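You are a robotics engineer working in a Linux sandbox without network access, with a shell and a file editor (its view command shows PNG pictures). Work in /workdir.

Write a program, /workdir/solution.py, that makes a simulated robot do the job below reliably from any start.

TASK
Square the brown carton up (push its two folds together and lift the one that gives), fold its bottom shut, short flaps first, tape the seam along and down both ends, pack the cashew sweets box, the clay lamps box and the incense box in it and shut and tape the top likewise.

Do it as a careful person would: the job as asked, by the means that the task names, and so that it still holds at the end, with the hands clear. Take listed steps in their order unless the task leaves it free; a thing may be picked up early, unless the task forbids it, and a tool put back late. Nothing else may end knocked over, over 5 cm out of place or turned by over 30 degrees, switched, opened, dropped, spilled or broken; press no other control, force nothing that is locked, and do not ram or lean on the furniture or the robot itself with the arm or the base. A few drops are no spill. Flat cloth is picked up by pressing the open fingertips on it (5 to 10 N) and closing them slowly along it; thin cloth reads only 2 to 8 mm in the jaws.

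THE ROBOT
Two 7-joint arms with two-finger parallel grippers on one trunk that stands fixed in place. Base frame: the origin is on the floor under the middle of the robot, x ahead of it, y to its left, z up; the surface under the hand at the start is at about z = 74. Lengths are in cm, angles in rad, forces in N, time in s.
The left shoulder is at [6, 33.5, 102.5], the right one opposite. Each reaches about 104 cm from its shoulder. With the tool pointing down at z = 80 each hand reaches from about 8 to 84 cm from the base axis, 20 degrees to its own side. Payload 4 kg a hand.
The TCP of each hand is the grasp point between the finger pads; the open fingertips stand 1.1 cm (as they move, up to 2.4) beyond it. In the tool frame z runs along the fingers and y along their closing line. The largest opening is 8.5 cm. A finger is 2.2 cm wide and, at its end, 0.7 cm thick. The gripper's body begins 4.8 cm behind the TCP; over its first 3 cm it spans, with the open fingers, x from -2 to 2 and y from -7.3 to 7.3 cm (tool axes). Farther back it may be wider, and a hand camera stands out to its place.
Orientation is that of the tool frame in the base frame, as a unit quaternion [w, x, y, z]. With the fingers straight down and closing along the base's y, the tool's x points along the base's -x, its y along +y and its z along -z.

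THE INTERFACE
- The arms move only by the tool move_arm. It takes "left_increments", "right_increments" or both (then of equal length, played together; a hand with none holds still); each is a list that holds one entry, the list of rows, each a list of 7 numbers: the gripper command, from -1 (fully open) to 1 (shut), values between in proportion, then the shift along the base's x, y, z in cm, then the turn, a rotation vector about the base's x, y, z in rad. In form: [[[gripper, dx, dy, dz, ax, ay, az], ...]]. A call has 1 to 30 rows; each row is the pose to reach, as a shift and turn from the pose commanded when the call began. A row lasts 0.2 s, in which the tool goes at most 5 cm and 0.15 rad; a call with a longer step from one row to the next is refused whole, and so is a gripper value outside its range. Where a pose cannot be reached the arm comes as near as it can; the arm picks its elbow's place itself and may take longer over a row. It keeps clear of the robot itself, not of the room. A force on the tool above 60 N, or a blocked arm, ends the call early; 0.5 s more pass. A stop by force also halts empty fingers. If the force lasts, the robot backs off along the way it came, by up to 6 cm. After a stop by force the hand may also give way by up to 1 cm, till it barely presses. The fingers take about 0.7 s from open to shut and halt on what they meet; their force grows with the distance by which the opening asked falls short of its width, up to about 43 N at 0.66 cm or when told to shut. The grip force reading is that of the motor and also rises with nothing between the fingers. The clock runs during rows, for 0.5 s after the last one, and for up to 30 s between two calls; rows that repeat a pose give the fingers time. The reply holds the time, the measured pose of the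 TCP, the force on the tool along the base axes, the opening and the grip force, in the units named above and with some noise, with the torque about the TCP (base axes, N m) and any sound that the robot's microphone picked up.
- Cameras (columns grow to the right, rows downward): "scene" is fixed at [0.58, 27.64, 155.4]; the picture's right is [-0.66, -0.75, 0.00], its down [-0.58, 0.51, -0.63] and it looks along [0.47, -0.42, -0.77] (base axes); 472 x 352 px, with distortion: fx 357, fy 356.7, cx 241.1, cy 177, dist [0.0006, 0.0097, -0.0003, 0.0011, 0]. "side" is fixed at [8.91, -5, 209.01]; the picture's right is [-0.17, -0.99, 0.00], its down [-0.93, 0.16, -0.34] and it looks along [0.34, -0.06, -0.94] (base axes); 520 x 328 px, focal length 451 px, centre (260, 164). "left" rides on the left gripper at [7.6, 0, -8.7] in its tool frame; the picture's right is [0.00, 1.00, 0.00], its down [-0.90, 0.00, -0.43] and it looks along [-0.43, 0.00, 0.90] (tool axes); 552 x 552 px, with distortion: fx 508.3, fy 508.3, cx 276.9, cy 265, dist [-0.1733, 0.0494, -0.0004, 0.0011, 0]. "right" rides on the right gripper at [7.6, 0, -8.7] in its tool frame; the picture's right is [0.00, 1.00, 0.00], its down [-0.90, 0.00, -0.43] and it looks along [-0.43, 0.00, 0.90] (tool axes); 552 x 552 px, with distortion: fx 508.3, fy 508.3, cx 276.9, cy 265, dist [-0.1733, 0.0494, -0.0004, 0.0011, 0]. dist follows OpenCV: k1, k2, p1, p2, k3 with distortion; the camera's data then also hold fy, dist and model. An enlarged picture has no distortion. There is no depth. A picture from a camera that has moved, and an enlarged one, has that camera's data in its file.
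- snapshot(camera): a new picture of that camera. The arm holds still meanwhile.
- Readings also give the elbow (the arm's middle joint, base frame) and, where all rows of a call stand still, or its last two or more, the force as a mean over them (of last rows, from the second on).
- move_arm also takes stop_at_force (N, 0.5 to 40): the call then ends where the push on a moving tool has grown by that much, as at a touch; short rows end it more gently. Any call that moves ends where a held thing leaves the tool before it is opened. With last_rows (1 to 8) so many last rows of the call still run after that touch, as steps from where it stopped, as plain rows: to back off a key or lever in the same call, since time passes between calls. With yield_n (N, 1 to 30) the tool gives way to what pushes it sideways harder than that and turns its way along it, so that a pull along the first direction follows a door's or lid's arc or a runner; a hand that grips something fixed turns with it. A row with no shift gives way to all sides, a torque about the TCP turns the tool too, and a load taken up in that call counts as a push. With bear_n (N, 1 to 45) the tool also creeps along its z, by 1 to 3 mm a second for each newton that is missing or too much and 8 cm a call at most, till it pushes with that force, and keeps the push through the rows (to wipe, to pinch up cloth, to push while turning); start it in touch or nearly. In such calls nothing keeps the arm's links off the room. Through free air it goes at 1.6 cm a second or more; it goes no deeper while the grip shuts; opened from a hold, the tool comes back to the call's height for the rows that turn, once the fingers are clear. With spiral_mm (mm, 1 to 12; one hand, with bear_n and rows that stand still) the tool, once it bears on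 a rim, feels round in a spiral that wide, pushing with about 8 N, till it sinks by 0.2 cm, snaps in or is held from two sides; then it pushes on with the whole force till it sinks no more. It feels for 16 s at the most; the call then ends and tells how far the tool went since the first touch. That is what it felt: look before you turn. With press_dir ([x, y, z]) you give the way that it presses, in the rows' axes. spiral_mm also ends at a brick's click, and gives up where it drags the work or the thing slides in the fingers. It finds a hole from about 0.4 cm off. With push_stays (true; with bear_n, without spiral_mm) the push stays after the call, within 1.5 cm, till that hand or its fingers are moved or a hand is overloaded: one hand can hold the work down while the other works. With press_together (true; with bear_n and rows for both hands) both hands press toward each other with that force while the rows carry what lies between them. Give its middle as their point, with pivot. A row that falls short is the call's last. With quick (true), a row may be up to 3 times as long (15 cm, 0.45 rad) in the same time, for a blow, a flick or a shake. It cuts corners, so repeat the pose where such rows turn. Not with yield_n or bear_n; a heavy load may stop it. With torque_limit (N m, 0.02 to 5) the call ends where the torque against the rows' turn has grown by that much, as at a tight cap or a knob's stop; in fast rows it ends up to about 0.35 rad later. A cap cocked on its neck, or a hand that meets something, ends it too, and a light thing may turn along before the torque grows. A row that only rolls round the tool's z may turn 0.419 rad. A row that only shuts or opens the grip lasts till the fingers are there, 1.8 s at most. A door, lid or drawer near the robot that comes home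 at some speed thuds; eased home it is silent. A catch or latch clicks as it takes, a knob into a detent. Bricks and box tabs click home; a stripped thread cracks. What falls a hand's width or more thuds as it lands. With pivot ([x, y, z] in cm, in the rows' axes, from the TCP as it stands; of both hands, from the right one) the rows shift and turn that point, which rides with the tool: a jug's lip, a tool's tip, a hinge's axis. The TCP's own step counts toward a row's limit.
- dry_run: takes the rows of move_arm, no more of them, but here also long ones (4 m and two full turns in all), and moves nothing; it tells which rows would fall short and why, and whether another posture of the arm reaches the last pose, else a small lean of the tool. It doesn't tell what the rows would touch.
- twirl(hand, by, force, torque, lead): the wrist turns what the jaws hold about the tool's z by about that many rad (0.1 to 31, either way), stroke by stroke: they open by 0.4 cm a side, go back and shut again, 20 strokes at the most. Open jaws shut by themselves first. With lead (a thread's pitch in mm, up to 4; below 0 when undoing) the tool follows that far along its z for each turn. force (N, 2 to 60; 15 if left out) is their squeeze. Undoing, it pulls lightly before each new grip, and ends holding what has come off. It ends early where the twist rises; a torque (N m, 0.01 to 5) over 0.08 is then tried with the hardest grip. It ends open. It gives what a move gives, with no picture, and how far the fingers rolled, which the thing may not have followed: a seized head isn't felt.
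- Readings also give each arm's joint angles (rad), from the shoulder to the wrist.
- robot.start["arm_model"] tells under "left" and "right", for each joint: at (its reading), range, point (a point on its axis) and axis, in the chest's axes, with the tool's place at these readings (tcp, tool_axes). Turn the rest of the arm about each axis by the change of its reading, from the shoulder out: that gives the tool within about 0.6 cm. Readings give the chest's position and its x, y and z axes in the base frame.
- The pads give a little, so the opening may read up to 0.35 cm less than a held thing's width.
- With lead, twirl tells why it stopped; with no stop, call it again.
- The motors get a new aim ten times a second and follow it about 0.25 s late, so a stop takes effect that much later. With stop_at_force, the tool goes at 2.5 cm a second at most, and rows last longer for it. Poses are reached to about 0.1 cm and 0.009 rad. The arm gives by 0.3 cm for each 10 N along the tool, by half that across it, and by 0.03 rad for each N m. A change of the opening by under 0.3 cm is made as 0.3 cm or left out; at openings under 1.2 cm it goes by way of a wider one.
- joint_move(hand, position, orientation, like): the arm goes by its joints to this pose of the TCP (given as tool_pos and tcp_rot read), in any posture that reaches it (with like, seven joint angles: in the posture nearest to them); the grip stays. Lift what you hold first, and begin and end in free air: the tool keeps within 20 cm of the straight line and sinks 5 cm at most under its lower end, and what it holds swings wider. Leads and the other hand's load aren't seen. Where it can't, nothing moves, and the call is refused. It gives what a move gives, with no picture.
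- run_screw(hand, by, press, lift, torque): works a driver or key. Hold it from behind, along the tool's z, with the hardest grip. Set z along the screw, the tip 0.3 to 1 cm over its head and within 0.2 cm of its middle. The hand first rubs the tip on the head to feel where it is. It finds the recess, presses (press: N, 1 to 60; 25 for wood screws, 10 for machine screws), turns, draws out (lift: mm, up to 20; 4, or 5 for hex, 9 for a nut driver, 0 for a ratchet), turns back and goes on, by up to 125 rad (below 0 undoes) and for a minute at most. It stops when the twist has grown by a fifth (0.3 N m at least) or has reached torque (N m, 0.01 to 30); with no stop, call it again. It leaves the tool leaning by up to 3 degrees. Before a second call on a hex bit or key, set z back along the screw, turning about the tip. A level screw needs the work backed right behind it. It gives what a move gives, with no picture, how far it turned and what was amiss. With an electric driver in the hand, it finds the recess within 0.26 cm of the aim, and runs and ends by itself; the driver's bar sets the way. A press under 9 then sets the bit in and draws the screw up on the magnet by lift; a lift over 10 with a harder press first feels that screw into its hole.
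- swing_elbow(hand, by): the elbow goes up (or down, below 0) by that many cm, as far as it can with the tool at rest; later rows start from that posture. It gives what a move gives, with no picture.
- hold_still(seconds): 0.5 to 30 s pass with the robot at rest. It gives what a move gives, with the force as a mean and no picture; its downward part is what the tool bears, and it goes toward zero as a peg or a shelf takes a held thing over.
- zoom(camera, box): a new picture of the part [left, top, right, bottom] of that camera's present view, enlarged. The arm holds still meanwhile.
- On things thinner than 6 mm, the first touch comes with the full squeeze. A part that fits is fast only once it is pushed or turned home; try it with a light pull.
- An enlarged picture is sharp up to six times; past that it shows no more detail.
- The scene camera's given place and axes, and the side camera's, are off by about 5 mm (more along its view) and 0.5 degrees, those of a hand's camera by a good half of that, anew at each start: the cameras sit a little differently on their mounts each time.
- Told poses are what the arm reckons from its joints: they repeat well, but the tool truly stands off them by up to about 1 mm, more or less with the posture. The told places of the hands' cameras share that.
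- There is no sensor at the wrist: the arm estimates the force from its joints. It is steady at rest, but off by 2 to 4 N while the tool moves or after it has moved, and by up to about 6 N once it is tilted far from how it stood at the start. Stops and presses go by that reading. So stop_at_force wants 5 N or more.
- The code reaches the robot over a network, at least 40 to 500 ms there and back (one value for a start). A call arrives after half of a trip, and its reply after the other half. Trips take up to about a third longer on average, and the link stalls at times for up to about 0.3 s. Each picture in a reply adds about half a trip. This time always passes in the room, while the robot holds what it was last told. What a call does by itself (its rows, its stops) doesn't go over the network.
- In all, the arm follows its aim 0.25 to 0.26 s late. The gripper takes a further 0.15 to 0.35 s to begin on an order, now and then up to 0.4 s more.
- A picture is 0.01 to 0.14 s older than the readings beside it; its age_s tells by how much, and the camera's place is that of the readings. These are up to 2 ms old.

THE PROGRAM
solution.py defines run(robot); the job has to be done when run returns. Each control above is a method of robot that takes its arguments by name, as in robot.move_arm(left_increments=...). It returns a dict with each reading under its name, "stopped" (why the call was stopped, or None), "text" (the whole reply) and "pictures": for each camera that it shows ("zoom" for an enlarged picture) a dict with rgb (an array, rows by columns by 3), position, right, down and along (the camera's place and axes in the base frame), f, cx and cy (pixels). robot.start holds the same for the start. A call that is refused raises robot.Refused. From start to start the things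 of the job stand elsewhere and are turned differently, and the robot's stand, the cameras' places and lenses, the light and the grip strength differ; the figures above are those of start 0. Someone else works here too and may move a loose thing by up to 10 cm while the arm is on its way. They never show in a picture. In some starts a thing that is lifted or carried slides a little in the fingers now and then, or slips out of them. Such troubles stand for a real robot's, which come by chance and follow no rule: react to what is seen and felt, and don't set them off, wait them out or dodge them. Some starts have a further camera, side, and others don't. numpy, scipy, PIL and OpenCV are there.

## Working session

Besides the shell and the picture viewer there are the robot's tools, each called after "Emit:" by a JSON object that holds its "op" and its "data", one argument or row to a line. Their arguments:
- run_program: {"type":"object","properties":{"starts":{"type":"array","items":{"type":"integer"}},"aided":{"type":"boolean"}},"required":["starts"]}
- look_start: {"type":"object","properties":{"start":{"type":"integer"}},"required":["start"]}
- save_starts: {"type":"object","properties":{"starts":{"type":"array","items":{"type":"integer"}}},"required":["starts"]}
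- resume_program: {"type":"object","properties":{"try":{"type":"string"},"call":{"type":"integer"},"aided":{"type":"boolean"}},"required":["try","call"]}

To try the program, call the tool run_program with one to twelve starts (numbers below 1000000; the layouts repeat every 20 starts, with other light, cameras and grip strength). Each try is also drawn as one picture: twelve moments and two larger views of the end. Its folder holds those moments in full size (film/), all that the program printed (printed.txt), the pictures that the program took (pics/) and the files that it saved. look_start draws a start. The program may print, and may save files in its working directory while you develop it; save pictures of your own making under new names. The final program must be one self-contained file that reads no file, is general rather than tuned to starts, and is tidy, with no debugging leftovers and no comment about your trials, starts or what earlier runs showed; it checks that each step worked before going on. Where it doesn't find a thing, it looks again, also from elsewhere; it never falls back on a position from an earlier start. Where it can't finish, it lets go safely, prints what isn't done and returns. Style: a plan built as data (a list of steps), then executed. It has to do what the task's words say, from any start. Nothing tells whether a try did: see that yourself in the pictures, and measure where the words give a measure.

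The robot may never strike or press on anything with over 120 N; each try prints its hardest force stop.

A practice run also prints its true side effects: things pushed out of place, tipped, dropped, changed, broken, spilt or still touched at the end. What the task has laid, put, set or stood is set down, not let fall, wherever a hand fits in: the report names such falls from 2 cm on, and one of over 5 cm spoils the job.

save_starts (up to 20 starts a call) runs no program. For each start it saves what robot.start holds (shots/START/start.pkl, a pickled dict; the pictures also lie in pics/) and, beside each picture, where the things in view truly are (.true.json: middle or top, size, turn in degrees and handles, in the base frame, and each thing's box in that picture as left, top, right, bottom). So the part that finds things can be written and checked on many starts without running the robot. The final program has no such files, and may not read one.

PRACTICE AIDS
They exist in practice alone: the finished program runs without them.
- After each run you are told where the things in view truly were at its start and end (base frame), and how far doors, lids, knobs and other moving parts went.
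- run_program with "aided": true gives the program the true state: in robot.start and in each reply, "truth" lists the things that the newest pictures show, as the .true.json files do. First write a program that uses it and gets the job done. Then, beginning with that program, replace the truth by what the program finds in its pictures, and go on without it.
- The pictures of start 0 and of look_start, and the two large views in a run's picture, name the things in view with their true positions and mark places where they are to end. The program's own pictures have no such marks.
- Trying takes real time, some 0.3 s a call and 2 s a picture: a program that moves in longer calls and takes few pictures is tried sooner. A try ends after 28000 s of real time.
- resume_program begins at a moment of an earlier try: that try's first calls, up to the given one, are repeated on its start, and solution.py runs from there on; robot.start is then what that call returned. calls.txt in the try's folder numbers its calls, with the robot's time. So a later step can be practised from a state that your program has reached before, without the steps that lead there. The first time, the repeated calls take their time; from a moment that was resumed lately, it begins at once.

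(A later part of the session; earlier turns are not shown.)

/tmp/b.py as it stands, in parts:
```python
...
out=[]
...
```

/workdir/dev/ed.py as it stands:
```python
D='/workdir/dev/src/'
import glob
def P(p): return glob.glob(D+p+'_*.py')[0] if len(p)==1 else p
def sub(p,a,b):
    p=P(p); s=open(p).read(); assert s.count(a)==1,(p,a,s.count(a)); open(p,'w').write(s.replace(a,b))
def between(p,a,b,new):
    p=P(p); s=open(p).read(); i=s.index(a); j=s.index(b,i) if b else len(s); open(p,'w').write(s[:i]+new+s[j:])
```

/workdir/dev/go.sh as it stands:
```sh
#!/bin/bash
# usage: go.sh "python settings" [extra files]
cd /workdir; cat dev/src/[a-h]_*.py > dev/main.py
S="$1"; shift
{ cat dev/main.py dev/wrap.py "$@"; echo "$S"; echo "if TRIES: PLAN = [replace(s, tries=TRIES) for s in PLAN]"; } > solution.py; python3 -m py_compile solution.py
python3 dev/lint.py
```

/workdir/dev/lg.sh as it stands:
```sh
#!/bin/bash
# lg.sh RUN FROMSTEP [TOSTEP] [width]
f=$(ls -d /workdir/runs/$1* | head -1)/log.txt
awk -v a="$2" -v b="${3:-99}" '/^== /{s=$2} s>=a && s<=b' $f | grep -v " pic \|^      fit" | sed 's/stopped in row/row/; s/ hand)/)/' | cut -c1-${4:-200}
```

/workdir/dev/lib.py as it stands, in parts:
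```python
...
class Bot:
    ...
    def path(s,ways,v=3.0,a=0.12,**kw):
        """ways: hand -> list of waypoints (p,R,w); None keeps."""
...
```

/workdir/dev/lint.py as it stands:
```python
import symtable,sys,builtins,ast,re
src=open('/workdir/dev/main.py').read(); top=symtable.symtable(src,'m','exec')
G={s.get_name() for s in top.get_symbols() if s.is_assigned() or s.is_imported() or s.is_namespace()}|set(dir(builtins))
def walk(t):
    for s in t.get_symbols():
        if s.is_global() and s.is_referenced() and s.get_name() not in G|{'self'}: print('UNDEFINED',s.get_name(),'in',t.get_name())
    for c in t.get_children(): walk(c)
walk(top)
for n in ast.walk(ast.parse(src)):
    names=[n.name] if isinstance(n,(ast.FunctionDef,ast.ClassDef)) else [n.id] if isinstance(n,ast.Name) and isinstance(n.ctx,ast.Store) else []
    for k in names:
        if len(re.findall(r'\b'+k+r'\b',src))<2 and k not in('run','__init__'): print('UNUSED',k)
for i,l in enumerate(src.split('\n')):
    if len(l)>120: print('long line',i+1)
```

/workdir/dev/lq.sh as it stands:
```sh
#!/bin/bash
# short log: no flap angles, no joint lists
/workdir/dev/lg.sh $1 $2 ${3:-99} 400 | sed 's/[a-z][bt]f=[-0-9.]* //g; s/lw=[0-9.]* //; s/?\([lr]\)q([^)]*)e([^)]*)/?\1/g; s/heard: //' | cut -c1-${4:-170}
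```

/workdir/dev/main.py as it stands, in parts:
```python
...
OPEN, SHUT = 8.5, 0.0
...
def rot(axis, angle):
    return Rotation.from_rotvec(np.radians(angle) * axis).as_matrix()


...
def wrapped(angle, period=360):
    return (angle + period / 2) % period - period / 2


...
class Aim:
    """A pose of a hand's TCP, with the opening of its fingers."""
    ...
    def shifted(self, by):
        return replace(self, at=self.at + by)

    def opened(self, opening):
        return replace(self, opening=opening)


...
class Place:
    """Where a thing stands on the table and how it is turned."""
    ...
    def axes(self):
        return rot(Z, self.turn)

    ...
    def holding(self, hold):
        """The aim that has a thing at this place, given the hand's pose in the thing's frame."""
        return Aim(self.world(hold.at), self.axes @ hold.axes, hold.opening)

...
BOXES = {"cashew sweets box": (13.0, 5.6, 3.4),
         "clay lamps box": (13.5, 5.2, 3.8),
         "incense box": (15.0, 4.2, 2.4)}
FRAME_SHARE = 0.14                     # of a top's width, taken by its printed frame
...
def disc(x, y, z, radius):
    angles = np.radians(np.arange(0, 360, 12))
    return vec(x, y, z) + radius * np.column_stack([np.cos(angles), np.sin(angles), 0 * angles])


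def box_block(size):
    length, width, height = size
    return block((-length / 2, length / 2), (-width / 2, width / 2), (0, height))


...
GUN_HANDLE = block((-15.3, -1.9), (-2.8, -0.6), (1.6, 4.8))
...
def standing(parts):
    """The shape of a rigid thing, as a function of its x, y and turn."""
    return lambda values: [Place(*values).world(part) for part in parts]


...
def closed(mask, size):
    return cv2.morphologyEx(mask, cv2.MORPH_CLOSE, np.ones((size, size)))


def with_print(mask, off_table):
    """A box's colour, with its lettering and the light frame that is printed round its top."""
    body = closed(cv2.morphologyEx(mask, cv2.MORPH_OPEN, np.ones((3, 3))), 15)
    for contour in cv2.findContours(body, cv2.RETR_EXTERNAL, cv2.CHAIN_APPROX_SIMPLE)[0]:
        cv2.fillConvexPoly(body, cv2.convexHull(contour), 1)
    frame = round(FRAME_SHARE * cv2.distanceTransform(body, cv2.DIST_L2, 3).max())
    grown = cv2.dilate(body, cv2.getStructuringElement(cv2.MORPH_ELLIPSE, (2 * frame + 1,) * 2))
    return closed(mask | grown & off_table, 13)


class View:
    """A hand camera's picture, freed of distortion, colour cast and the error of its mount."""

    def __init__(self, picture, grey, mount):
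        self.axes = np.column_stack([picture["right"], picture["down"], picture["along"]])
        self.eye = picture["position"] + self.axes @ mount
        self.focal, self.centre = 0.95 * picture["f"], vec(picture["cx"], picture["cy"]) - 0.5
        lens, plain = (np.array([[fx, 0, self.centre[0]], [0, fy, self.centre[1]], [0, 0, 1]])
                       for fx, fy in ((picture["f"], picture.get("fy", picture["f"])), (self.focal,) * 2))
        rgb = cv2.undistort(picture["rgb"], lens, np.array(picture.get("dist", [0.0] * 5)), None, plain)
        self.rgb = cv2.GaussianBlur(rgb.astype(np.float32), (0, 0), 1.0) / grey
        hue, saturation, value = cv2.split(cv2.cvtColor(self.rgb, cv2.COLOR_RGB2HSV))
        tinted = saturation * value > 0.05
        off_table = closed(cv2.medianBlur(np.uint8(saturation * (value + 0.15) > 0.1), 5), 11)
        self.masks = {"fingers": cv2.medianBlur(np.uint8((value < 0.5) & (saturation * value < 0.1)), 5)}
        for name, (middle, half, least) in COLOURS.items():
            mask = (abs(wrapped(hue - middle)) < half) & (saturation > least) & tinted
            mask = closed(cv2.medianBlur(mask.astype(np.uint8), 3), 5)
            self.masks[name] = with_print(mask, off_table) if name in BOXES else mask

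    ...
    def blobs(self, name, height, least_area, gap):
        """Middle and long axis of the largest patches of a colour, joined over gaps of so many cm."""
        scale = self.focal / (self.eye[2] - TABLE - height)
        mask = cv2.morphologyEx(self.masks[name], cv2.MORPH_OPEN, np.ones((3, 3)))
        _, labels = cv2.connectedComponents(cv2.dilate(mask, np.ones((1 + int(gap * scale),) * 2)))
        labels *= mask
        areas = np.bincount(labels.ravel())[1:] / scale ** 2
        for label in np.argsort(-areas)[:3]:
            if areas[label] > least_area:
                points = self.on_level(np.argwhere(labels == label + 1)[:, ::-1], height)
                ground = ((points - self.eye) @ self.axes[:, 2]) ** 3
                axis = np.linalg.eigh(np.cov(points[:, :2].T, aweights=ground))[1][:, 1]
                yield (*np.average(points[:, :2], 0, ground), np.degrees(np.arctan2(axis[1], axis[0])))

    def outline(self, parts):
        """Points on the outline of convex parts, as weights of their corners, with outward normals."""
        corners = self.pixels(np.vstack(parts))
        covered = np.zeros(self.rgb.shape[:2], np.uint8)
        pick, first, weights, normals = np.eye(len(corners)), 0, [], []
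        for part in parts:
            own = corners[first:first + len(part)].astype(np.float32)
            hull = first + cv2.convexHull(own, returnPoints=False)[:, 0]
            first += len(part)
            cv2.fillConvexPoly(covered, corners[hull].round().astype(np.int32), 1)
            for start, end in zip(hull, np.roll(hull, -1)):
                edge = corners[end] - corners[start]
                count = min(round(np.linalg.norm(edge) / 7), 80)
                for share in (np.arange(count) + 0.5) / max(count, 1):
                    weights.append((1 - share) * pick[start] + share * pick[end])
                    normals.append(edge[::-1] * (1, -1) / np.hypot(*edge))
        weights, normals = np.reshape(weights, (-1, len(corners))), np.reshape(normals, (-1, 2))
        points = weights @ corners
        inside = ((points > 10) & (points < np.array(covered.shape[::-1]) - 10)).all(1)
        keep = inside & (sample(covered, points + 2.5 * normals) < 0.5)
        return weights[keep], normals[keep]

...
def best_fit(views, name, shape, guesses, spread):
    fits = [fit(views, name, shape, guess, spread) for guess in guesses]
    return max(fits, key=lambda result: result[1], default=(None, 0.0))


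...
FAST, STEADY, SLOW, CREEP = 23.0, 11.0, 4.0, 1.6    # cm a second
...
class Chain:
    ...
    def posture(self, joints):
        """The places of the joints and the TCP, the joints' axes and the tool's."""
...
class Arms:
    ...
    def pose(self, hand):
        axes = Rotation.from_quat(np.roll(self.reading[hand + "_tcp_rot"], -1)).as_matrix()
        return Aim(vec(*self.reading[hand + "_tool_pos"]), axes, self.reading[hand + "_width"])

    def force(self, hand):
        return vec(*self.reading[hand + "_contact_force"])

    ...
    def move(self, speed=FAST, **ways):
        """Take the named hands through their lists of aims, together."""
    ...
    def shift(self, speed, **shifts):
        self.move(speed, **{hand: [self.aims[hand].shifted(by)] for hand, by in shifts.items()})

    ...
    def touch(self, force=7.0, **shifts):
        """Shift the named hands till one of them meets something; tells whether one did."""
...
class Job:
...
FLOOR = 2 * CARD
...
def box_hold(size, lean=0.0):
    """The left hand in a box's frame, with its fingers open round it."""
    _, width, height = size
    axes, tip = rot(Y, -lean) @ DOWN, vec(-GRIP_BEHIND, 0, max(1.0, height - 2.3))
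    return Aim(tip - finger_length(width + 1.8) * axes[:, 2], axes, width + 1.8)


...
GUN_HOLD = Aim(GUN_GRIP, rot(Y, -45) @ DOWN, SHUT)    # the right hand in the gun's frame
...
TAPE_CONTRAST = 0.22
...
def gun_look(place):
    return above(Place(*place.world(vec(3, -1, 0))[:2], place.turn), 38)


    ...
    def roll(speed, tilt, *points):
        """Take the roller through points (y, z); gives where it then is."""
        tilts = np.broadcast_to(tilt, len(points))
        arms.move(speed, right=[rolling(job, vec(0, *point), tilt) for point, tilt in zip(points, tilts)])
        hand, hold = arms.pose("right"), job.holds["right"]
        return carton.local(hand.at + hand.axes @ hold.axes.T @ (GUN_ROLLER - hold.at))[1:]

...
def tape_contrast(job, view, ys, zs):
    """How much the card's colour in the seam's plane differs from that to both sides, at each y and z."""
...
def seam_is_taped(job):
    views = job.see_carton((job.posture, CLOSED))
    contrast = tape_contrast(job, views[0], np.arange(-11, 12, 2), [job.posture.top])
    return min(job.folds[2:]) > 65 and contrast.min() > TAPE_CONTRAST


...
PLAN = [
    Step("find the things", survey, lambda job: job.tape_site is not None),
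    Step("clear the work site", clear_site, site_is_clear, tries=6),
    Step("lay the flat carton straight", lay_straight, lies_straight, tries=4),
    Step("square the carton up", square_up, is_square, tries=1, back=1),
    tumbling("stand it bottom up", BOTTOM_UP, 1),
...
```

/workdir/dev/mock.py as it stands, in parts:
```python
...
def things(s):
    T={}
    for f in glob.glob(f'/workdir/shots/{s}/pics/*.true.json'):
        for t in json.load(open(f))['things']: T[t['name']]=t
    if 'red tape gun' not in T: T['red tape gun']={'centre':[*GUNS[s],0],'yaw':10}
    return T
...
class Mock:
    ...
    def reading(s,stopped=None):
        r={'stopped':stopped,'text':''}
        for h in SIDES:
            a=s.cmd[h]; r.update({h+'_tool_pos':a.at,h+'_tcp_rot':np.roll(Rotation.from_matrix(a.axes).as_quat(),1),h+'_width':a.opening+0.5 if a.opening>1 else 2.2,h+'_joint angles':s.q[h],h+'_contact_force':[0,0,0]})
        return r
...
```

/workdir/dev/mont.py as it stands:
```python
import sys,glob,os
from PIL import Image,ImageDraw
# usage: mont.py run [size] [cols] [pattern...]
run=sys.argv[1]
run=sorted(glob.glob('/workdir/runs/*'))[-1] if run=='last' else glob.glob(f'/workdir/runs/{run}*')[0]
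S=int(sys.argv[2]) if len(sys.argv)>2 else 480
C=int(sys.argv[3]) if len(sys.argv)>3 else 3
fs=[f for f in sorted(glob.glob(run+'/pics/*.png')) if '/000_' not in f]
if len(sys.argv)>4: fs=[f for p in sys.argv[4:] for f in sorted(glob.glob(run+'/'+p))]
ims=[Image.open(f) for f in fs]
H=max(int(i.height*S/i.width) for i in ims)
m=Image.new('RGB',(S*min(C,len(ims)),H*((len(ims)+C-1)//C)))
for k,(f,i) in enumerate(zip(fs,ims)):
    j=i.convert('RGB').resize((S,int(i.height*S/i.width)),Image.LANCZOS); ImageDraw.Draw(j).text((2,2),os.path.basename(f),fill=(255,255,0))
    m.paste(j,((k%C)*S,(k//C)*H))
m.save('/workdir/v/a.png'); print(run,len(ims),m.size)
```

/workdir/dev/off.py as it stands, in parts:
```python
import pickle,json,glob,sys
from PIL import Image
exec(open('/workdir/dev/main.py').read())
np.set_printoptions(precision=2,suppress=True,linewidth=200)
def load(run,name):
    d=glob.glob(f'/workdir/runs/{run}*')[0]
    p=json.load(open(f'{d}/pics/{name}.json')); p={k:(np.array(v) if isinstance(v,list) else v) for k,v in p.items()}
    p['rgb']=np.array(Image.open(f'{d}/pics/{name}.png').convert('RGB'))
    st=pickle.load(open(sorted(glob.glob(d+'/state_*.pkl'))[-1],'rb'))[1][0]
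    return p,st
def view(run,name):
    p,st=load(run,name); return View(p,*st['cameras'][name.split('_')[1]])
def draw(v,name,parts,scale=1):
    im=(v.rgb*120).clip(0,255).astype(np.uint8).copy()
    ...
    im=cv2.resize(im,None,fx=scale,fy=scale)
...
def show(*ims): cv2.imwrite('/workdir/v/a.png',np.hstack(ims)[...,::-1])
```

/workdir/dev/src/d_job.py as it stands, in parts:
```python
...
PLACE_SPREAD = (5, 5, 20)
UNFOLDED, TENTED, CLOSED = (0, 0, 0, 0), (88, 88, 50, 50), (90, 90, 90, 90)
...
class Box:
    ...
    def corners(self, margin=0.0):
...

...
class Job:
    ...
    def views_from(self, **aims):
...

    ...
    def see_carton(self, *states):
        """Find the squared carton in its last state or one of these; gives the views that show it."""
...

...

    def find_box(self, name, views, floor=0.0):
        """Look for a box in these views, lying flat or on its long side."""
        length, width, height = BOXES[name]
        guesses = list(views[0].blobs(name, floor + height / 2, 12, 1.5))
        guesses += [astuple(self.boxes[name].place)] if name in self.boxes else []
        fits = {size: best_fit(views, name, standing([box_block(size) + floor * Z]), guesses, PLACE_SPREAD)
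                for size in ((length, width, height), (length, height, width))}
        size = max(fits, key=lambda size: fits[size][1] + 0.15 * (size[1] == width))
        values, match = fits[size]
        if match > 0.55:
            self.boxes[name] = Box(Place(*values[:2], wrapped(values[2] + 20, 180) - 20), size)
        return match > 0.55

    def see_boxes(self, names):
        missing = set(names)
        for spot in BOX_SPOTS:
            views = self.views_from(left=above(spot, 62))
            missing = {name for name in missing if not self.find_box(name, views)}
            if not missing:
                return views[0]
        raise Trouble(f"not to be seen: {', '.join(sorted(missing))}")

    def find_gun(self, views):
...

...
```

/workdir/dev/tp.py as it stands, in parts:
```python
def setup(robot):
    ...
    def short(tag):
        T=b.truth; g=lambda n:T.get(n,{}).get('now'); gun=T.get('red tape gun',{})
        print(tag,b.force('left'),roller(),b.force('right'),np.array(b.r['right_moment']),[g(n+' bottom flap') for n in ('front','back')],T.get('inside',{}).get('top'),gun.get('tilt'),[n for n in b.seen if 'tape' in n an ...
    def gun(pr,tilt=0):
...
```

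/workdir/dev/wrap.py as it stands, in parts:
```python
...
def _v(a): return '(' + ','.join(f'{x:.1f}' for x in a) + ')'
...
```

View /workdir/runs/043_start2/film.png

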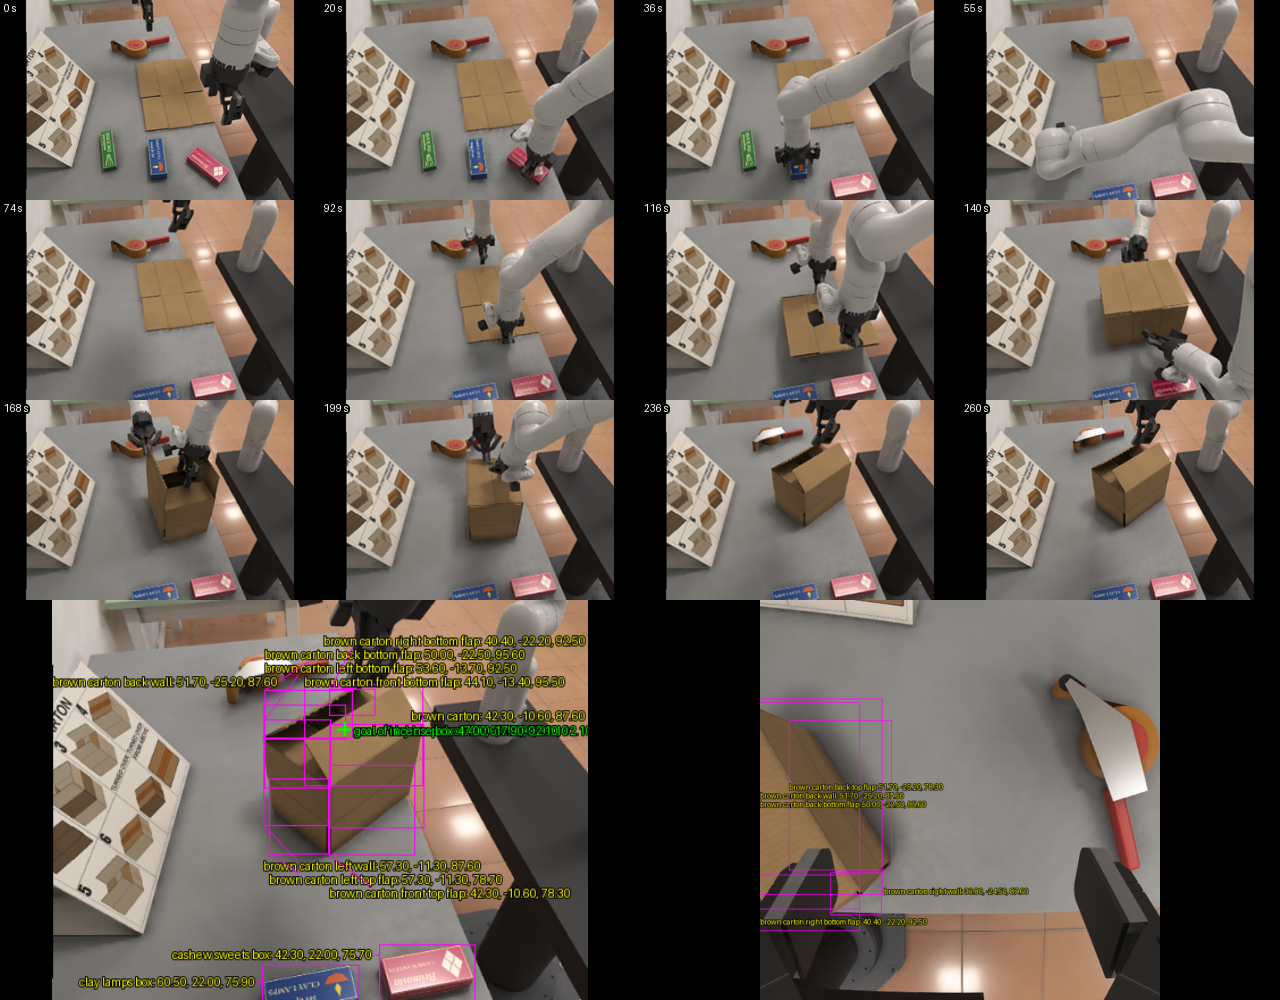

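```bash
cd /workdir/dev && ls ../runs/043_start2/state*; cat > /tmp/x.py <<'E'
def probe(job):
    arms=job.arms; job.find_gun(job.views_from(right=gun_look(job.gun)))
    grip=job.gun.holding(GUN_HOLD).opened(5.5)
    arms.move(right=[grip.shifted(12 * Z), grip.shifted(5.5 * Z)]); arms.touch(8.0, right=-5.5 * Z); arms.grip("right", SHUT)
    print('grip', arms.reading['right_grip_force'])
    for k in range(9):
        arms.shift(SLOW if k<1 else STEADY, right=2*Z); t=job.robot.truth['red tape gun']
        print(job.robot.clock, _v(arms.pose('right').at), arms.pose('right').opening, arms.reading['right_grip_force'], _v(arms.force('right')), arms.reading['right_moment'], t['centre'], t['yaw'], t['tilt'], arms.sounds[-2:])
    raise SystemExit
PLAN[7]=replace(PLAN[7],act=probe)
E
./go.sh "RESUME=('043_start2',119); LAST=7; TRIES=1" /tmp/x.py; ./lq.sh 043_start12 14 16 190 | grep -v " pic " | head -48
```

```text
../runs/043_start2/state_007.pkl
../runs/043_start2/state_043.pkl
../runs/043_start2/state_057.pkl
../runs/043_start2/state_077.pkl
../runs/043_start2/state_087.pkl
../runs/043_start2/state_109.pkl
../runs/043_start2/state_119.pkl
== 14 pack the cashew sweets box
199 390s travel:485 R(50.5,-29.9,119.2)F(-0,-0,-0)w8.5 | C(53.9,-2.6,79.2)-90,90
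200 392s look_closely:807 L(53.8,35.1,90.5)F(2,-1,0)w8.5 | C(53.9,-2.6,79.2)-90,90
   seen find_box cashew sweets box True (50.5,36.6,-28.4)(13.0, 5.6, 3.4) err(0.03,0.15,-0.4)
202 395s take_box:824 L(48.7,37.6,80.0)F(0,-0,1)w7.4 | C(53.9,-2.6,79.2)-90,90
203 397s take_box:825 L(48.7,37.6,76.5)F(0,1,0)w7.4 | C(53.9,-2.6,79.2)-90,90
   seen see_hold True (-2.1,0.0,2.5) -0.0
205 399s take_box:829 L(48.7,37.6,76.6)F(0,1,1)w5.5 | C(53.9,-2.6,79.2)-90,90
   HELD csb (2.1,-0.0,0.9) 0
206 405s pack:893 L(43.4,-4.6,98.0)F(2,1,-2)w5.5 | C(53.9,-2.6,79.2)-90,90
207 406s pack:893 L(43.1,-6.7,98.0)F(1,2,-3)w5.5 | C(53.9,-2.6,79.2)-90,90
   seen see_hold True (-2.1,0.0,1.2) 3.5
209 408s pack:897 L(43.1,-6.7,95.6)F(2,-0,-3)w5.5 | C(53.9,-2.6,79.2)-90,90
210 416s pack:898 L(43.1,-6.7,77.3)F(2,-0,-2)w5.5 | C(53.9,-2.6,79.2)-90,90 ! row 24 (left): TOUCH
211 417s pack:902 L(43.1,-6.7,77.3)F(1,-0,-0)w6.5 | C(53.9,-2.6,79.2)-90,90
212 420s pack:903 L(43.1,-6.6,98.8)F(0,2,-1)w6.5 | C(53.9,-2.6,79.2)-90,90
213 422s travel:485 L(42.1,-2.5,112.8)F(1,-0,-1)w8.5 | C(53.9,-2.6,79.2)-90,90
   seen find_carton True (45.1,-2.5,-0.4) skew -0.3 folds (0,0,-0,1)
   seen find_box cashew sweets box True (45.3,-6.5,-0.6)(13.0, 5.6, 3.4) err(-0.04,0.15,0.4)
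   done 14 at call 214
== 15 slide it aside
215 426s slide_aside:932 L(45.1,-1.6,99.2)F(2,-2,0)w4.0 | C(53.9,-2.6,79.2)-90,90
216 427s elbow:525 L(45.1,-1.6,99.2)F(3,-1,-0)w4.0 | C(53.9,-2.6,79.2)-90,90 e(20,15,138)
217 430s slide_aside:933 L(45.1,-1.6,82.3)F(1,-0,0)w4.0 | C(53.9,-2.6,79.2)-90,90
218 432s slide_aside:934 L(45.1,-1.6,78.3)F(2,-1,-1)w4.0 | C(53.9,-2.6,79.2)-90,90
   MOVED csb (45.3,-6.7,76.4) (45.3,-11.2,76.4) 180.0 0
219 435s slide_aside:936 L(45.0,-6.6,78.3)F(2,1,-1)w4.0 | C(53.9,-2.6,79.2)-90,90
220 438s slide_aside:937 L(45.0,-6.5,99.2)F(1,0,-1)w4.0 | C(53.9,-2.6,79.2)-90,90
221 441s travel:485 L(41.9,-2.5,112.8)F(2,0,-0)w8.5 | C(53.9,-2.6,79.2)-90,90
   seen find_carton True (45.1,-2.5,-0.3) skew -0.1 folds (0,0,-0,2)
   seen find_box cashew sweets box False 
223 443s travel:485 L(48.8,16.1,124.8)F(-0,1,0)w8.5 |  C(53.9,-2.6,79.2)-90,90
   seen find_box cashew sweets box True (45.2,-11.3,0.2)(13.0, 3.4, 5.6) err(-0.12,-0.09,0.2)
225 447s slide_aside:932 L(45.0,-7.4,99.2)F(2,1,1)w4.0 | C(53.9,-2.6,79.2)-90,90
226 449s slide_aside:933 L(45.1,-7.4,82.3)F(1,2,2)w4.0 | C(53.9,-2.6,79.2)-90,90
227 451s slide_aside:934 L(45.1,-7.4,80.4)F(2,2,2)w4.0 | C(53.9,-2.6,79.2)-90,90 ! row 6 (left): TOUCH
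228 454s back_off:1385 L(45.0,-7.4,104.0)F(1,-0,-1)w4.0 R(50.6,-29.9,119.2)F(0,-1,-0)w8.5 | C(53.9,-2.6,79.2)-90,90
229 457s travel:485 L(41.9,-2.5,112.9)F(2,2,-1)w8.5 | C(53.9,-2.6,79.2)-90,90
   seen find_carton True (45.1,-2.5,-0.3) skew -0.3 folds (0,0,-0,2)
   seen find_box cashew sweets box True (45.2,-11.1,-0.9)(13.0, 5.6, 3.4) err(-0.06,0.09,-0.9)
   done 15 at call 230
== 16 pack the clay lamps box
231 462s look_closely:807 L(64.4,37.6,91.1)F(2,1,-1)w8.5 | C(53.9,-2.6,79.2)-90,90
   seen find_box clay lamps box True (64.6,41.4,-90.1)(13.5, 5.2, 3.8) err(0.11,0.17,-0.1)
233 463s elbow:525 L(64.4,37.6,91.1)F(2,1,1)w8.5 | C(53.9,-2.6,79.2)-90,90 e(35,41,132)
234 465s take_box:824 L(64.6,43.5,80.6)F(2,1,1)w7.0 | C(53.9,-2.6,79.2)-90,90
235 467s take_box:825 L(64.6,43.4,77.1)F(2,2,-1)w7.0 | C(53.9,-2.6,79.2)-90,90
   seen see_hold True (-2.1,0.0,3.2) 0.1
```

Emit:
{"op": "resume_program", "data": {
  "try": "043_start2",
  "call": 119,
  "aided": true
}}

```text
start 2: the program ran to its end; ended at 239 s after 15 calls; force stops 0; side effects: none; picture: runs/044_start2/film.png
truly, at the start (base frame, cm): brown carton middle [45.9, -14.9, 74.2], turned -92.0 degrees; cashew sweets box middle [41.8, 14.9, 75.7], turned -55.0 degrees; brown carton inside top [41.5, -14.7, 82.8], turned -92.0 degrees; clay lamps box middle [57.6, 9.3, 75.9], turned -94.0 degrees; incense box middle [73.8, 2.5, 75.2], turned -87.0 degrees; brown carton back top flap middle [54.8, -32.1, 75.2], turned to 0.0 degrees (shut 90.0, open 0.0); brown carton back wall middle [45.4, -31.8, 75.2], turned to 178.0 degrees (shut 90.0, open 0.0); brown carton back bottom flap middle [36.0, -31.6, 75.2], turned to 0.0 degrees (shut 90.0, open 0.0); red tape gun middle [53.9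, -55.6, 76.9], turned 10.0 degrees; brown carton front top flap middle [55.3, -15.1, 74.2], turned to 0.0 degrees (shut 90.0, open 0.0); brown carton left top flap middle [55.0, -11.6, 74.9], turned to 0.0 degrees (shut 90.0, open 0.0); brown carton left wall middle [46.0, -11.3, 74.9], turned to 2.0 degrees (shut 90.0, open 0.0); brown carton front bottom flap middle [36.5, -14.6, 74.2], turned to 0.0 degrees (shut 90.0, open 0.0); brown carton left bottom flap middle [37.0, -11.1, 74.9], turned to 0.0 degrees (shut 90.0, open 0.0)
truly, at the end (base frame, cm): brown carton middle [42.3, -10.6, 87.6], turned -147.0 degrees; cashew sweets box middle [42.3, 22.0, 75.7], turned 0.0 degrees; brown carton inside top [47.0, -17.9, 92.1], turned -147.0 degrees; clay lamps box middle [60.5, 22.0, 75.9], turned 0.0 degrees; incense box middle [69.4, 31.1, 75.2], turned 0.0 degrees; red tape gun middle [52.2, -58.6, 78.6], turned 28.0 degrees; brown carton front bottom flap middle [44.1, -13.4, 95.5], turned to 49.6 degrees (shut 90.0, open 0.0); brown carton left bottom flap middle [53.6, -13.7, 92.5], turned to 87.2 degrees (shut 90.0, open 0.0); brown carton back bottom flap middle [50.0, -22.5, 95.6], turned to 48.4 degrees (shut 90.0, open 0.0); brown carton left wall middle [57.3, -11.3, 87.6], turned to 90.0 degrees (shut 90.0, open 0.0); brown carton right bottom flap middle [40.4, -22.2, 92.5], turned to 87.3 degrees (shut 90.0, open 0.0); brown carton back wall middle [51.7, -25.2, 87.6], turned to 90.0 degrees (shut 90.0, open 0.0); brown carton back top flap middle [51.7, -25.2, 78.3], turned to 0.4 degrees (shut 90.0, open 0.0); brown carton left top flap middle [57.3, -11.3, 78.7], turned to -0.0 degrees (shut 90.0, open 0.0); brown carton front top flap middle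 [42.3, -10.6, 78.3], turned to 0.1 degrees (shut 90.0, open 0.0)
truly, parts that move: brown carton back top flap turns from 90 (shut) to 0 (open) degrees: 0 at the start, 0 to 2.5 on the way, 0.4 at the end; brown carton back wall turns from 90 (shut) to 0 (open) degrees: 178 at the start, 45.9 to 178 on the way, 90 at the end; brown carton back bottom flap turns from 90 (shut) to 0 (open) degrees: 0 at the start, -1.4 to 90.3 on the way, 48.4 at the end; brown carton front top flap turns from 90 (shut) to 0 (open) degrees: 0 at the start, -0.5 to 6.9 on the way, 0.1 at the end; brown carton left top flap turns from 90 (shut) to 0 (open) degrees: 0 at the start, 0 to 0 on the way, -0 at the end; brown carton left wall turns from 90 (shut) to 0 (open) degrees: 2 at the start, 2 to 134.1 on the way, 90 at the end; brown carton front bottom flap turns from 90 (shut) to 0 (open) degrees: 0 at the start, -0.5 to 90.3 on the way, 49.6 at the end; brown carton left bottom flap turns from 90 (shut) to 0 (open) degrees: 0 at the start, 0 to 90 on the way, 87.2 at the end
grip 24.6
231.8 (49.1,-58.1,79.1) 2.21 24.8 (-0.1,1.5,-3.2) [-0.22, 0.52, -0.25] [53.9, -55.4, 78.7] 10.0 2 []
232.6 (49.1,-58.0,81.2) 2.21 24.7 (-0.1,2.8,-2.3) [-0.4, 0.52, -0.38] [53.9, -55.3, 80.8] 10.0 2 []
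233.4 (49.1,-58.0,83.2) 2.21 24.8 (0.6,2.6,-1.6) [-0.36, 0.71, -0.29] [53.9, -55.4, 82.8] 10.0 2 []
234.2 (49.1,-58.0,85.3) 2.21 0.1 (1.0,2.1,1.8) [-0.14, 0.34, -0.27] [53.4, -55.6, 77.7] 13.0 8 []
235.6 (49.3,-58.1,87.2) 0.0 18.7 (0.6,2.9,1.1) [-0.38, 0.22, -0.41] [52.2, -58.6, 78.6] 28.0 90 []
236.4 (49.2,-58.1,89.2) 0.0 17.9 (0.8,1.0,2.2) [-0.19, 0.35, -0.09] [52.2, -58.6, 78.6] 28.0 90 []
237.2 (49.2,-58.1,91.2) 0.0 18.5 (0.9,2.8,2.9) [-0.35, 0.53, -0.41] [52.2, -58.6, 78.6] 28.0 90 []
237.9 (49.2,-58.1,93.2) 0.0 18.4 (0.1,1.7,1.1) [-0.14, 0.07, -0.19] [52.2, -58.6, 78.6] 28.0 90 []
238.7 (49.2,-58.1,95.2) 0.0 18.8 (0.1,0.8,1.4) [-0.05, 0.31, -0.19] [52.2, -58.6, 78.6] 28.0 90 []
```

```bash
cd /workdir/dev && grep -A60 "== 16" ../runs/043_start12/log.txt | grep -B2 "see_hold" | head -12; ls ../runs/043_start12 | grep -E "fit_2[0-4]" | tr '\n' ' '; python3 mont.py 043_start12 380 3 $(cd ../runs/043_start12; ls fit_208_csb* | head -1; ls fit_24[01]_clb* | head -1; ls fit_222_csb* | tail -1)
```

```text
236 pic left
      fit clay lamps box (0.0,0.1,0.1,-0.1) 0.98
   seen see_hold True (-2.1,0.0,3.2) 0.1
--
      fit clay lamps box (0.3,0.1,-0.1,5.6) 0.44
      fit clay lamps box (0.9,0.1,0.1,7.1) 0.46
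   seen see_hold False (-2.1,0.0,3.1) 0.0
--
255 pic left
      fit clay lamps box (0.0,-0.0,0.0,-0.0) 0.93
   seen see_hold True (-2.1,0.0,3.1) 0.0
--
fit_201_csb47.jpg fit_204_csb87.jpg fit_208_csb50.jpg fit_208_csb89.jpg fit_214_c97.jpg fit_214_csb48.jpg fit_222_c97.jpg fit_222_csb50.jpg fit_222_csb55.jpg fit_230_c97.jpg fit_230_csb48.jpg fit_232_clb48.jpg fit_236_clb98.jpg fit_240_clb44.jpg fit_240_clb46.jpg fit_248_c98.jpg fit_248_clb0.jpg /workdir/runs/043_start12 3 (1140, 380)
```

View /workdir/v/a.png

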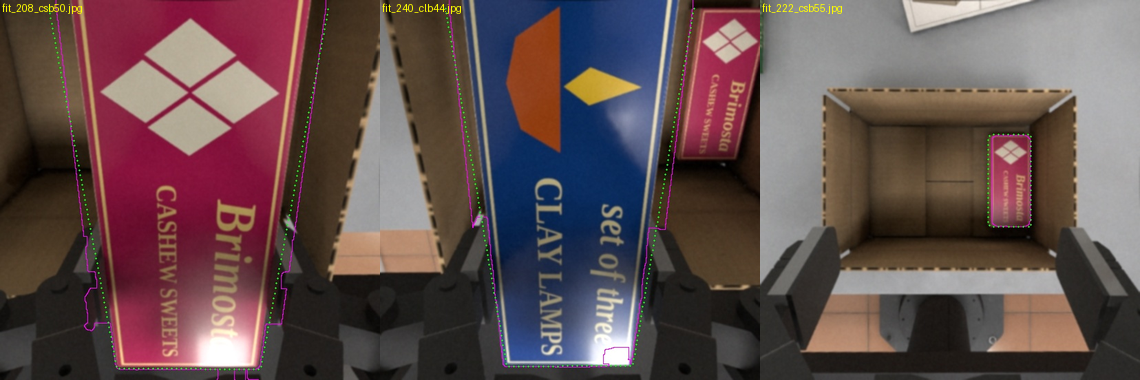

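```bash
cd /workdir/dev && cat /tmp/b.py; python3 /tmp/b.py | tail -8; python3 - <<'E'
import sys; sys.path.insert(0,'/workdir/dev')
from ed import *
between('b','def with_print(mask, off_table):','class View:','''def opened(mask, size):
    return cv2.morphologyEx(mask, cv2.MORPH_OPEN, np.ones((size, size)))


def hull(points, like):
    return cv2.fillConvexPoly(np.zeros_like(like), cv2.convexHull(points), 1)


def with_print(mask, off_table):
    """A box's colour, with its lettering and the light frame that is printed round its faces."""
    whole = mask.copy()
    for contour in cv2.findContours(closed(opened(mask, 3), 15), cv2.RETR_EXTERNAL, cv2.CHAIN_APPROX_SIMPLE)[0]:
        body = hull(contour, mask)
        frame = round(FRAME_SHARE * cv2.distanceTransform(np.pad(body, 1), cv2.DIST_L2, 3).max())
        within = opened(mask & body, frame | 1)
        if within.any():
            brush = cv2.getStructuringElement(cv2.MORPH_ELLIPSE, (2 * frame + 1,) * 2)
            whole |= body | cv2.dilate(hull(cv2.findNonZero(within), mask), brush) & off_table
    return closed(whole, 13)


''')
sub('b','mask = cv2.morphologyEx(self.masks[name], cv2.MORPH_OPEN, np.ones((3, 3)))','mask = opened(self.masks[name], 3)')
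sub('b','''            hull = first + cv2.convexHull(own, returnPoints=False)[:, 0]
            first += len(part)
            cv2.fillConvexPoly(covered, corners[hull].round().astype(np.int32), 1)
            for start, end in zip(hull, np.roll(hull, -1)):''','''            ring = first + cv2.convexHull(own, returnPoints=False)[:, 0]
            first += len(part)
            cv2.fillConvexPoly(covered, corners[ring].round().astype(np.int32), 1)
            for start, end in zip(ring, np.roll(ring, -1)):''')
E
./go.sh ""; python3 /tmp/b.py | tail -8
```

```text
exec(open('/workdir/dev/off.py').read())
import os
out=[]
for d in sorted(glob.glob('/workdir/runs/0[23][0-9]_*')):
    if not glob.glob(d+'/state_*.pkl'): continue
    s=int(d.split('start')[1]); T={}
    for f in glob.glob(f'/workdir/shots/{s}/pics/*.true.json'):
        for t in json.load(open(f))['things']: T[t['name']]=t
    for f in sorted(glob.glob(d+'/pics/*_left.json')):
        z=json.load(open(f))['position'][2]
        if '/000' in f or 104<z<134: continue
        try: v=view(os.path.basename(d),os.path.basename(f)[:-5])
        except Exception as e: continue
        for n in BOXES:
            val,m=best_fit([v],n,standing([box_block(BOXES[n])]),list(v.blobs(n,1.7,12,1.5)),PLACE_SPREAD)
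            for c,yaw in [(T[n]['centre'],T[n]['yaw'])]+([((47.35,32.53),0)] if '036' in d else []):
                if m>0.4 and np.hypot(val[0]-c[0],val[1]-c[1])<1.5: out.append((z>104,n[:2],val[0]-c[0],val[1]-c[1],wrapped(val[2]-yaw,180),m))
for far in (0,1):
    for n in ('ca','cl','in'):
        a=np.array([o[2:] for o in out if o[0]==far and o[1]==n]); print(far,n,len(a),'rms',np.sqrt((a[:,:3]**2).mean(0)),'max',abs(a[:,:3]).max(0),'match',np.percentile(a[:,3],[0,20,50]))
0 ca 18 rms [0.08 0.09 0.47] max [0.14 0.26 0.93] match [0.88 0.95 1.  ]
0 cl 11 rms [0.31 0.13 0.56] max [0.78 0.25 1.1 ] match [0.7  0.87 0.91]
0 in 8 rms [0.04 0.08 0.44] max [0.07 0.15 0.67] match [0.86 0.94 0.97]
1 ca 26 rms [0.2 0.3 0.6] max [0.31 0.42 1.23] match [0.71 0.95 0.98]
1 cl 16 rms [0.15 0.24 0.49] max [0.24 0.31 1.09] match [0.93 1.   1.  ]
1 in 28 rms [0.17 0.35 6.03] max [ 0.46  1.01 22.59] match [1. 1. 1.]
0 ca 16 rms [0.09 0.08 0.46] max [0.19 0.17 0.88] match [0.89 0.98 1.  ]
0 cl 11 rms [0.32 0.12 0.41] max [0.8  0.22 0.65] match [0.87 0.9  1.  ]
0 in 8 rms [0.04 0.08 0.44] max [0.06 0.15 0.69] match [0.87 0.93 0.97]
1 ca 25 rms [0.2  0.32 0.66] max [0.3  0.43 1.18] match [0.76 0.96 0.98]
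1 cl 16 rms [0.15 0.24 0.48] max [0.23 0.31 1.09] match [0.93 1.   1.  ]
1 in 28 rms [0.17 0.35 6.03] max [ 0.46  1.01 22.59] match [1. 1. 1.]
```

```bash
cd /workdir/dev && cat >> off.py <<'E'
def hand_of(run,name):
    p,_=load(run,name); h=name.split('_')[1]; s=pickle.load(open(f"/workdir/shots/{int(run.split('start')[1])}/start.pkl",'rb'))
    R=Rotation.from_quat(np.roll(s[h+'_tcp_rot'],-1)).as_matrix(); q=s['pictures'][h]
    A=np.column_stack([p[k] for k in ('right','down','along')])@np.column_stack([q[k] for k in ('right','down','along')]).T@R
    return Aim(p['position']-A@((np.array(q['position'])-s[h+'_tool_pos'])@R),A,0)
def pics_by_call(run):
    d=glob.glob(f'/workdir/runs/{run}*')[0]
    calls=[l.split()[0] for l in open(d+'/log.txt') if re.match(r'\d+ pic (left|right)',l)]
    names=[f.split('/')[-1][:-5] for f in sorted(glob.glob(d+'/pics/*_[lr]*.json')) if '/000_' not in f]
    return dict(zip(map(int,calls),names))
E
cat > /tmp/h.py <<'E'
exec(open('/workdir/dev/off.py').read())
for run in ('043_start12','043_start2','043_start19','043_start5'):
    by=pics_by_call(run); L=open(f'/workdir/runs/{run}/log.txt').read().split('\n'); out=[]
    for k,l in enumerate(L):
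        m=re.match(r'(\d+) pic left',l); f=m and re.match(r' +fit (.* box) \(([^)]*)\) ([\d.]+)',L[k+1])
        if f and f[2].count(',')==3:
            n=f[1]; v=view(run,by[int(m[1])]); pose=hand_of(run,by[int(m[1])])
            hold=box_hold(BOXES[n],np.degrees(np.arcsin(pose.axes[2,0])))
            def shape(x): return [pose.at+(box_block(BOXES[n])-hold.at-x[:3])@(rot(Y,x[3])@hold.axes)@pose.axes.T]
            val,mt=best_fit([v],n,shape,[(0,0,0,p) for p in (0,-12,12)],(.2,.3,.2,6)); out.append(f'{m[1]}{n[:2]}:z{val[2]:.1f},p{val[3]:.0f},m{mt:.2f}')
    print(run,*out)
by=pics_by_call('043_start12')
for c in (214,222,230):
    v=view('043_start12',by[c]); n='cashew sweets box'
    print([best_fit([v],n,standing([box_block(s)+FLOOR*Z]),list(v.blobs(n,2.4,12,1.5)),PLACE_SPREAD) for s in ((13,5.6,3.4),(13,3.4,5.6))])
E
python3 /tmp/h.py; sed -i 's/^for far in/print([o for o in out if abs(o[4])>3])\nfor far in/; s/,180),m))/,180),m)); abs(out[-1][4])>3 and print(f,n,val)/' /tmp/b.py; python3 /tmp/b.py | grep runs
```

```text
043_start12 14cl:z0.0,p-0,m1.00 24in:z-0.0,p-0,m1.00 204ca:z-0.1,p-0,m0.88 208ca:z-0.3,p-2,m0.88 236cl:z0.1,p-0,m1.00 240cl:z0.0,p-0,m0.80 255cl:z-0.0,p-0,m1.00 259cl:z0.0,p0,m0.86 276cl:z0.0,p-0,m1.00 280cl:z0.0,p0,m0.87 296cl:z0.0,p-0,m1.00 300cl:z-0.0,p0,m0.90 316cl:z0.1,p-0,m1.00 320cl:z0.1,p1,m0.86
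043_start2 12ca:z0.0,p-0,m0.88 24cl:z-0.0,p-0,m1.00 36in:z0.0,p1,m1.00
043_start19 12cl:z0.1,p-1,m1.00 22ca:z-0.0,p-0,m0.76 32in:z-0.0,p-0,m1.00
043_start5 14ca:z0.0,p-0,m0.88 25in:z0.1,p-0,m1.00 37cl:z0.0,p-1,m1.00
[(array([ 45.26,  -6.54, 179.28]), np.float64(0.8909090909090909)), (array([ 45.38,  -7.17, 179.12]), np.float64(0.48))]
[(array([ 45.25, -11.07, 180.02]), np.float64(0.5454545454545454)), (array([ 45.19, -11.49, 179.62]), np.float64(0.5))]
[(array([  45.24,  -11.11, -180.88]), np.float64(0.7090909090909091)), (array([  45.34,  -11.46, -180.18]), np.float64(0.4807692307692308))]
/workdir/runs/029_start13/pics/039_left.json incense box [  66.24   22.59 -179.59]
/workdir/runs/029_start13/pics/055_left.json incense box [  66.26   22.6  -179.45]
```

```bash
cd /workdir/dev && cat > /tmp/h2.py <<'E'
exec(open('/workdir/dev/off.py').read())
by=pics_by_call('043_start12'); ims=[]
v=view('043_start12',by[222]); n='cashew sweets box'
ims.append(draw(v,n,standing([box_block(BOXES[n])+FLOOR*Z])((45.25,-11.07,180)),3)[520:1060,930:1260])
hue,sat,val=cv2.split(cv2.cvtColor(v.rgb,cv2.COLOR_RGB2HSV))
m=((abs(wrapped(hue-339))<15)&(sat>.13)&(sat*val>.05)).astype(np.uint8)*255
ims.append(cv2.resize(np.dstack([m]*3),None,fx=3,fy=3)[520:1060,930:1260])
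by=pics_by_call('043_start19'); v=view('043_start19',by[22]); pose=hand_of('043_start19',by[22]); hold=box_hold(BOXES[n],np.degrees(np.arcsin(pose.axes[2,0])))
ims.append(draw(v,n,[pose.at+(box_block(BOXES[n])-hold.at)@hold.axes@pose.axes.T])[12:])
show(*ims)
E
python3 /tmp/h2.py
```

```text
(no output)
```

View /workdir/v/a.png

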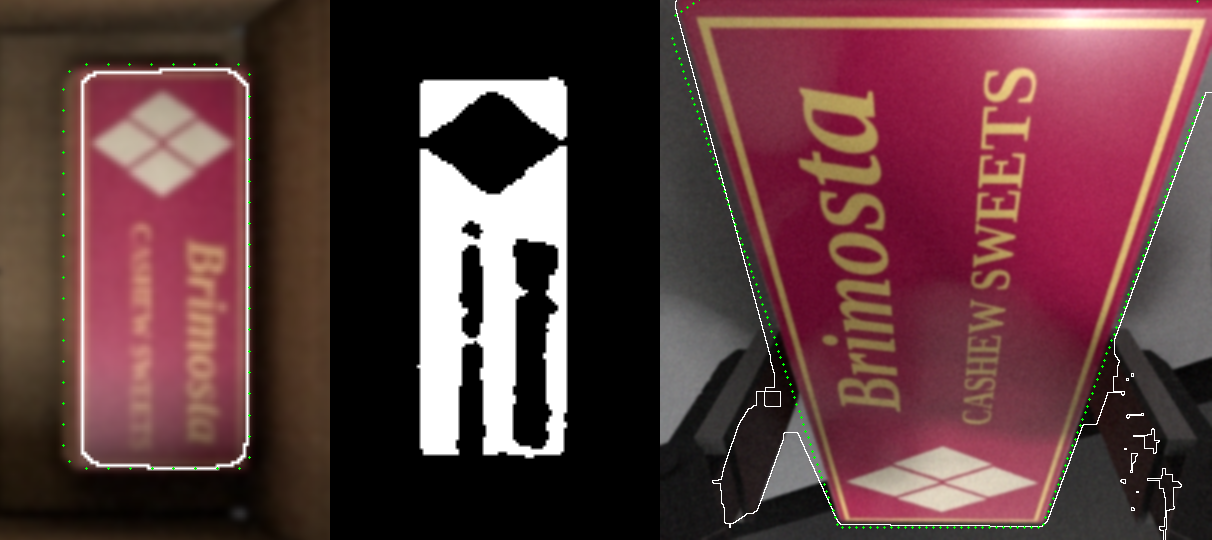

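```bash
cd /workdir/dev && python3 - <<'E'
import sys; sys.path.insert(0,'/workdir/dev')
from ed import *
sub('b','def with_print(mask, off_table):','def with_print(mask, lit, off_table):')
sub('b','''    for contour in cv2.findContours(closed(opened(mask, 3), 15), cv2.RETR_EXTERNAL, cv2.CHAIN_APPROX_SIMPLE)[0]:
''','''    for contour in cv2.findContours(closed(opened(mask & lit, 3), 15), cv2.RETR_EXTERNAL, cv2.CHAIN_APPROX_SIMPLE)[0]:
''')
sub('b','with_print(mask, off_table) if','with_print(mask, 1 - self.masks["fingers"], off_table) if')
between('d','    def find_box(self, name, views, floor=0.0):','    def see_boxes','''    def find_box(self, name, views, floor=0.0):
        """Look for a box in these views, lying flat or on its long side; in the carton only its top is lit."""
        length, width, height = BOXES[name]
        guesses = list(views[0].blobs(name, floor + height / 2, 12, 1.5))
        guesses += [astuple(self.boxes[name].place)] if name in self.boxes else []
        shapes = [(size, box_block(size)) for size in ((length, width, height), (length, height, width))]
        shapes += [(size, corners[1::2]) for size, corners in shapes if floor]
        fits = [(size, *best_fit(views, name, standing([corners + floor * Z]), guesses, PLACE_SPREAD))
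                for size, corners in shapes]
        size, values, match = max(fits, key=lambda found: found[2] + 0.15 * (found[0][1] == width))
        if match > 0.55:
            self.boxes[name] = Box(Place(*values[:2], wrapped(values[2] + 20, 180) - 20), size)
        return match > 0.55

''')
sub('g','''    views = job.see_carton((job.posture, CLOSED))
    contrast = tape_contrast(job, views[0], np.arange(-11, 12, 2), [job.posture.top])
    return min(job.folds[2:]) > 65 and contrast.min() > TAPE_CONTRAST
''','''    job.flaps = TENTED
    contrast = tape_contrast(job, job.see_carton()[0], np.arange(-11, 12, 2), [job.posture.top])
    if min(job.folds[2:]) > 65 and contrast.min() > TAPE_CONTRAST:
        job.flaps = CLOSED
    return job.flaps == CLOSED
''')
E
./go.sh ""; python3 /tmp/h.py | head -4 | tr ' ' '\n' | grep -v "m1.00" | tr '\n' ' '; cat > /tmp/g.py <<'E'
exec(open('/workdir/dev/off.py').read())
by=pics_by_call('043_start2'); ims=[]
for c in (121,134):
    v=view('043_start2',by[c]); hue,sat,val=cv2.split(cv2.cvtColor(v.rgb,cv2.COLOR_RGB2HSV))
    v.masks['w']=np.uint8((abs(wrapped(hue-17))<22)&(sat>.4)&(sat*val>.05))
    R=np.vstack([disc(3.6,.85,z,5.4) for z in (.5,5.3)]); RL=np.vstack([disc(14.15,-5.05,z,1.2) for z in (.4,5.4)])
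    ims.append(draw(v,'w',standing([R,GUN_HANDLE,RL])((53.9,-55.5,10.6))))
show(*ims)
E
python3 /tmp/g.py
```

```text
043_start12 204ca:z-0.1,p-0,m0.88 208ca:z-0.3,p-2,m0.88 240cl:z0.1,p-0,m0.77 259cl:z0.0,p1,m0.86 280cl:z0.0,p0,m0.87 300cl:z0.0,p1,m0.88 320cl:z0.1,p1,m0.85 043_start2 12ca:z0.0,p-0,m0.88 043_start19 22ca:z0.0,p-1,m0.89 043_start5 14ca:z0.0,p0,m0.88 
```

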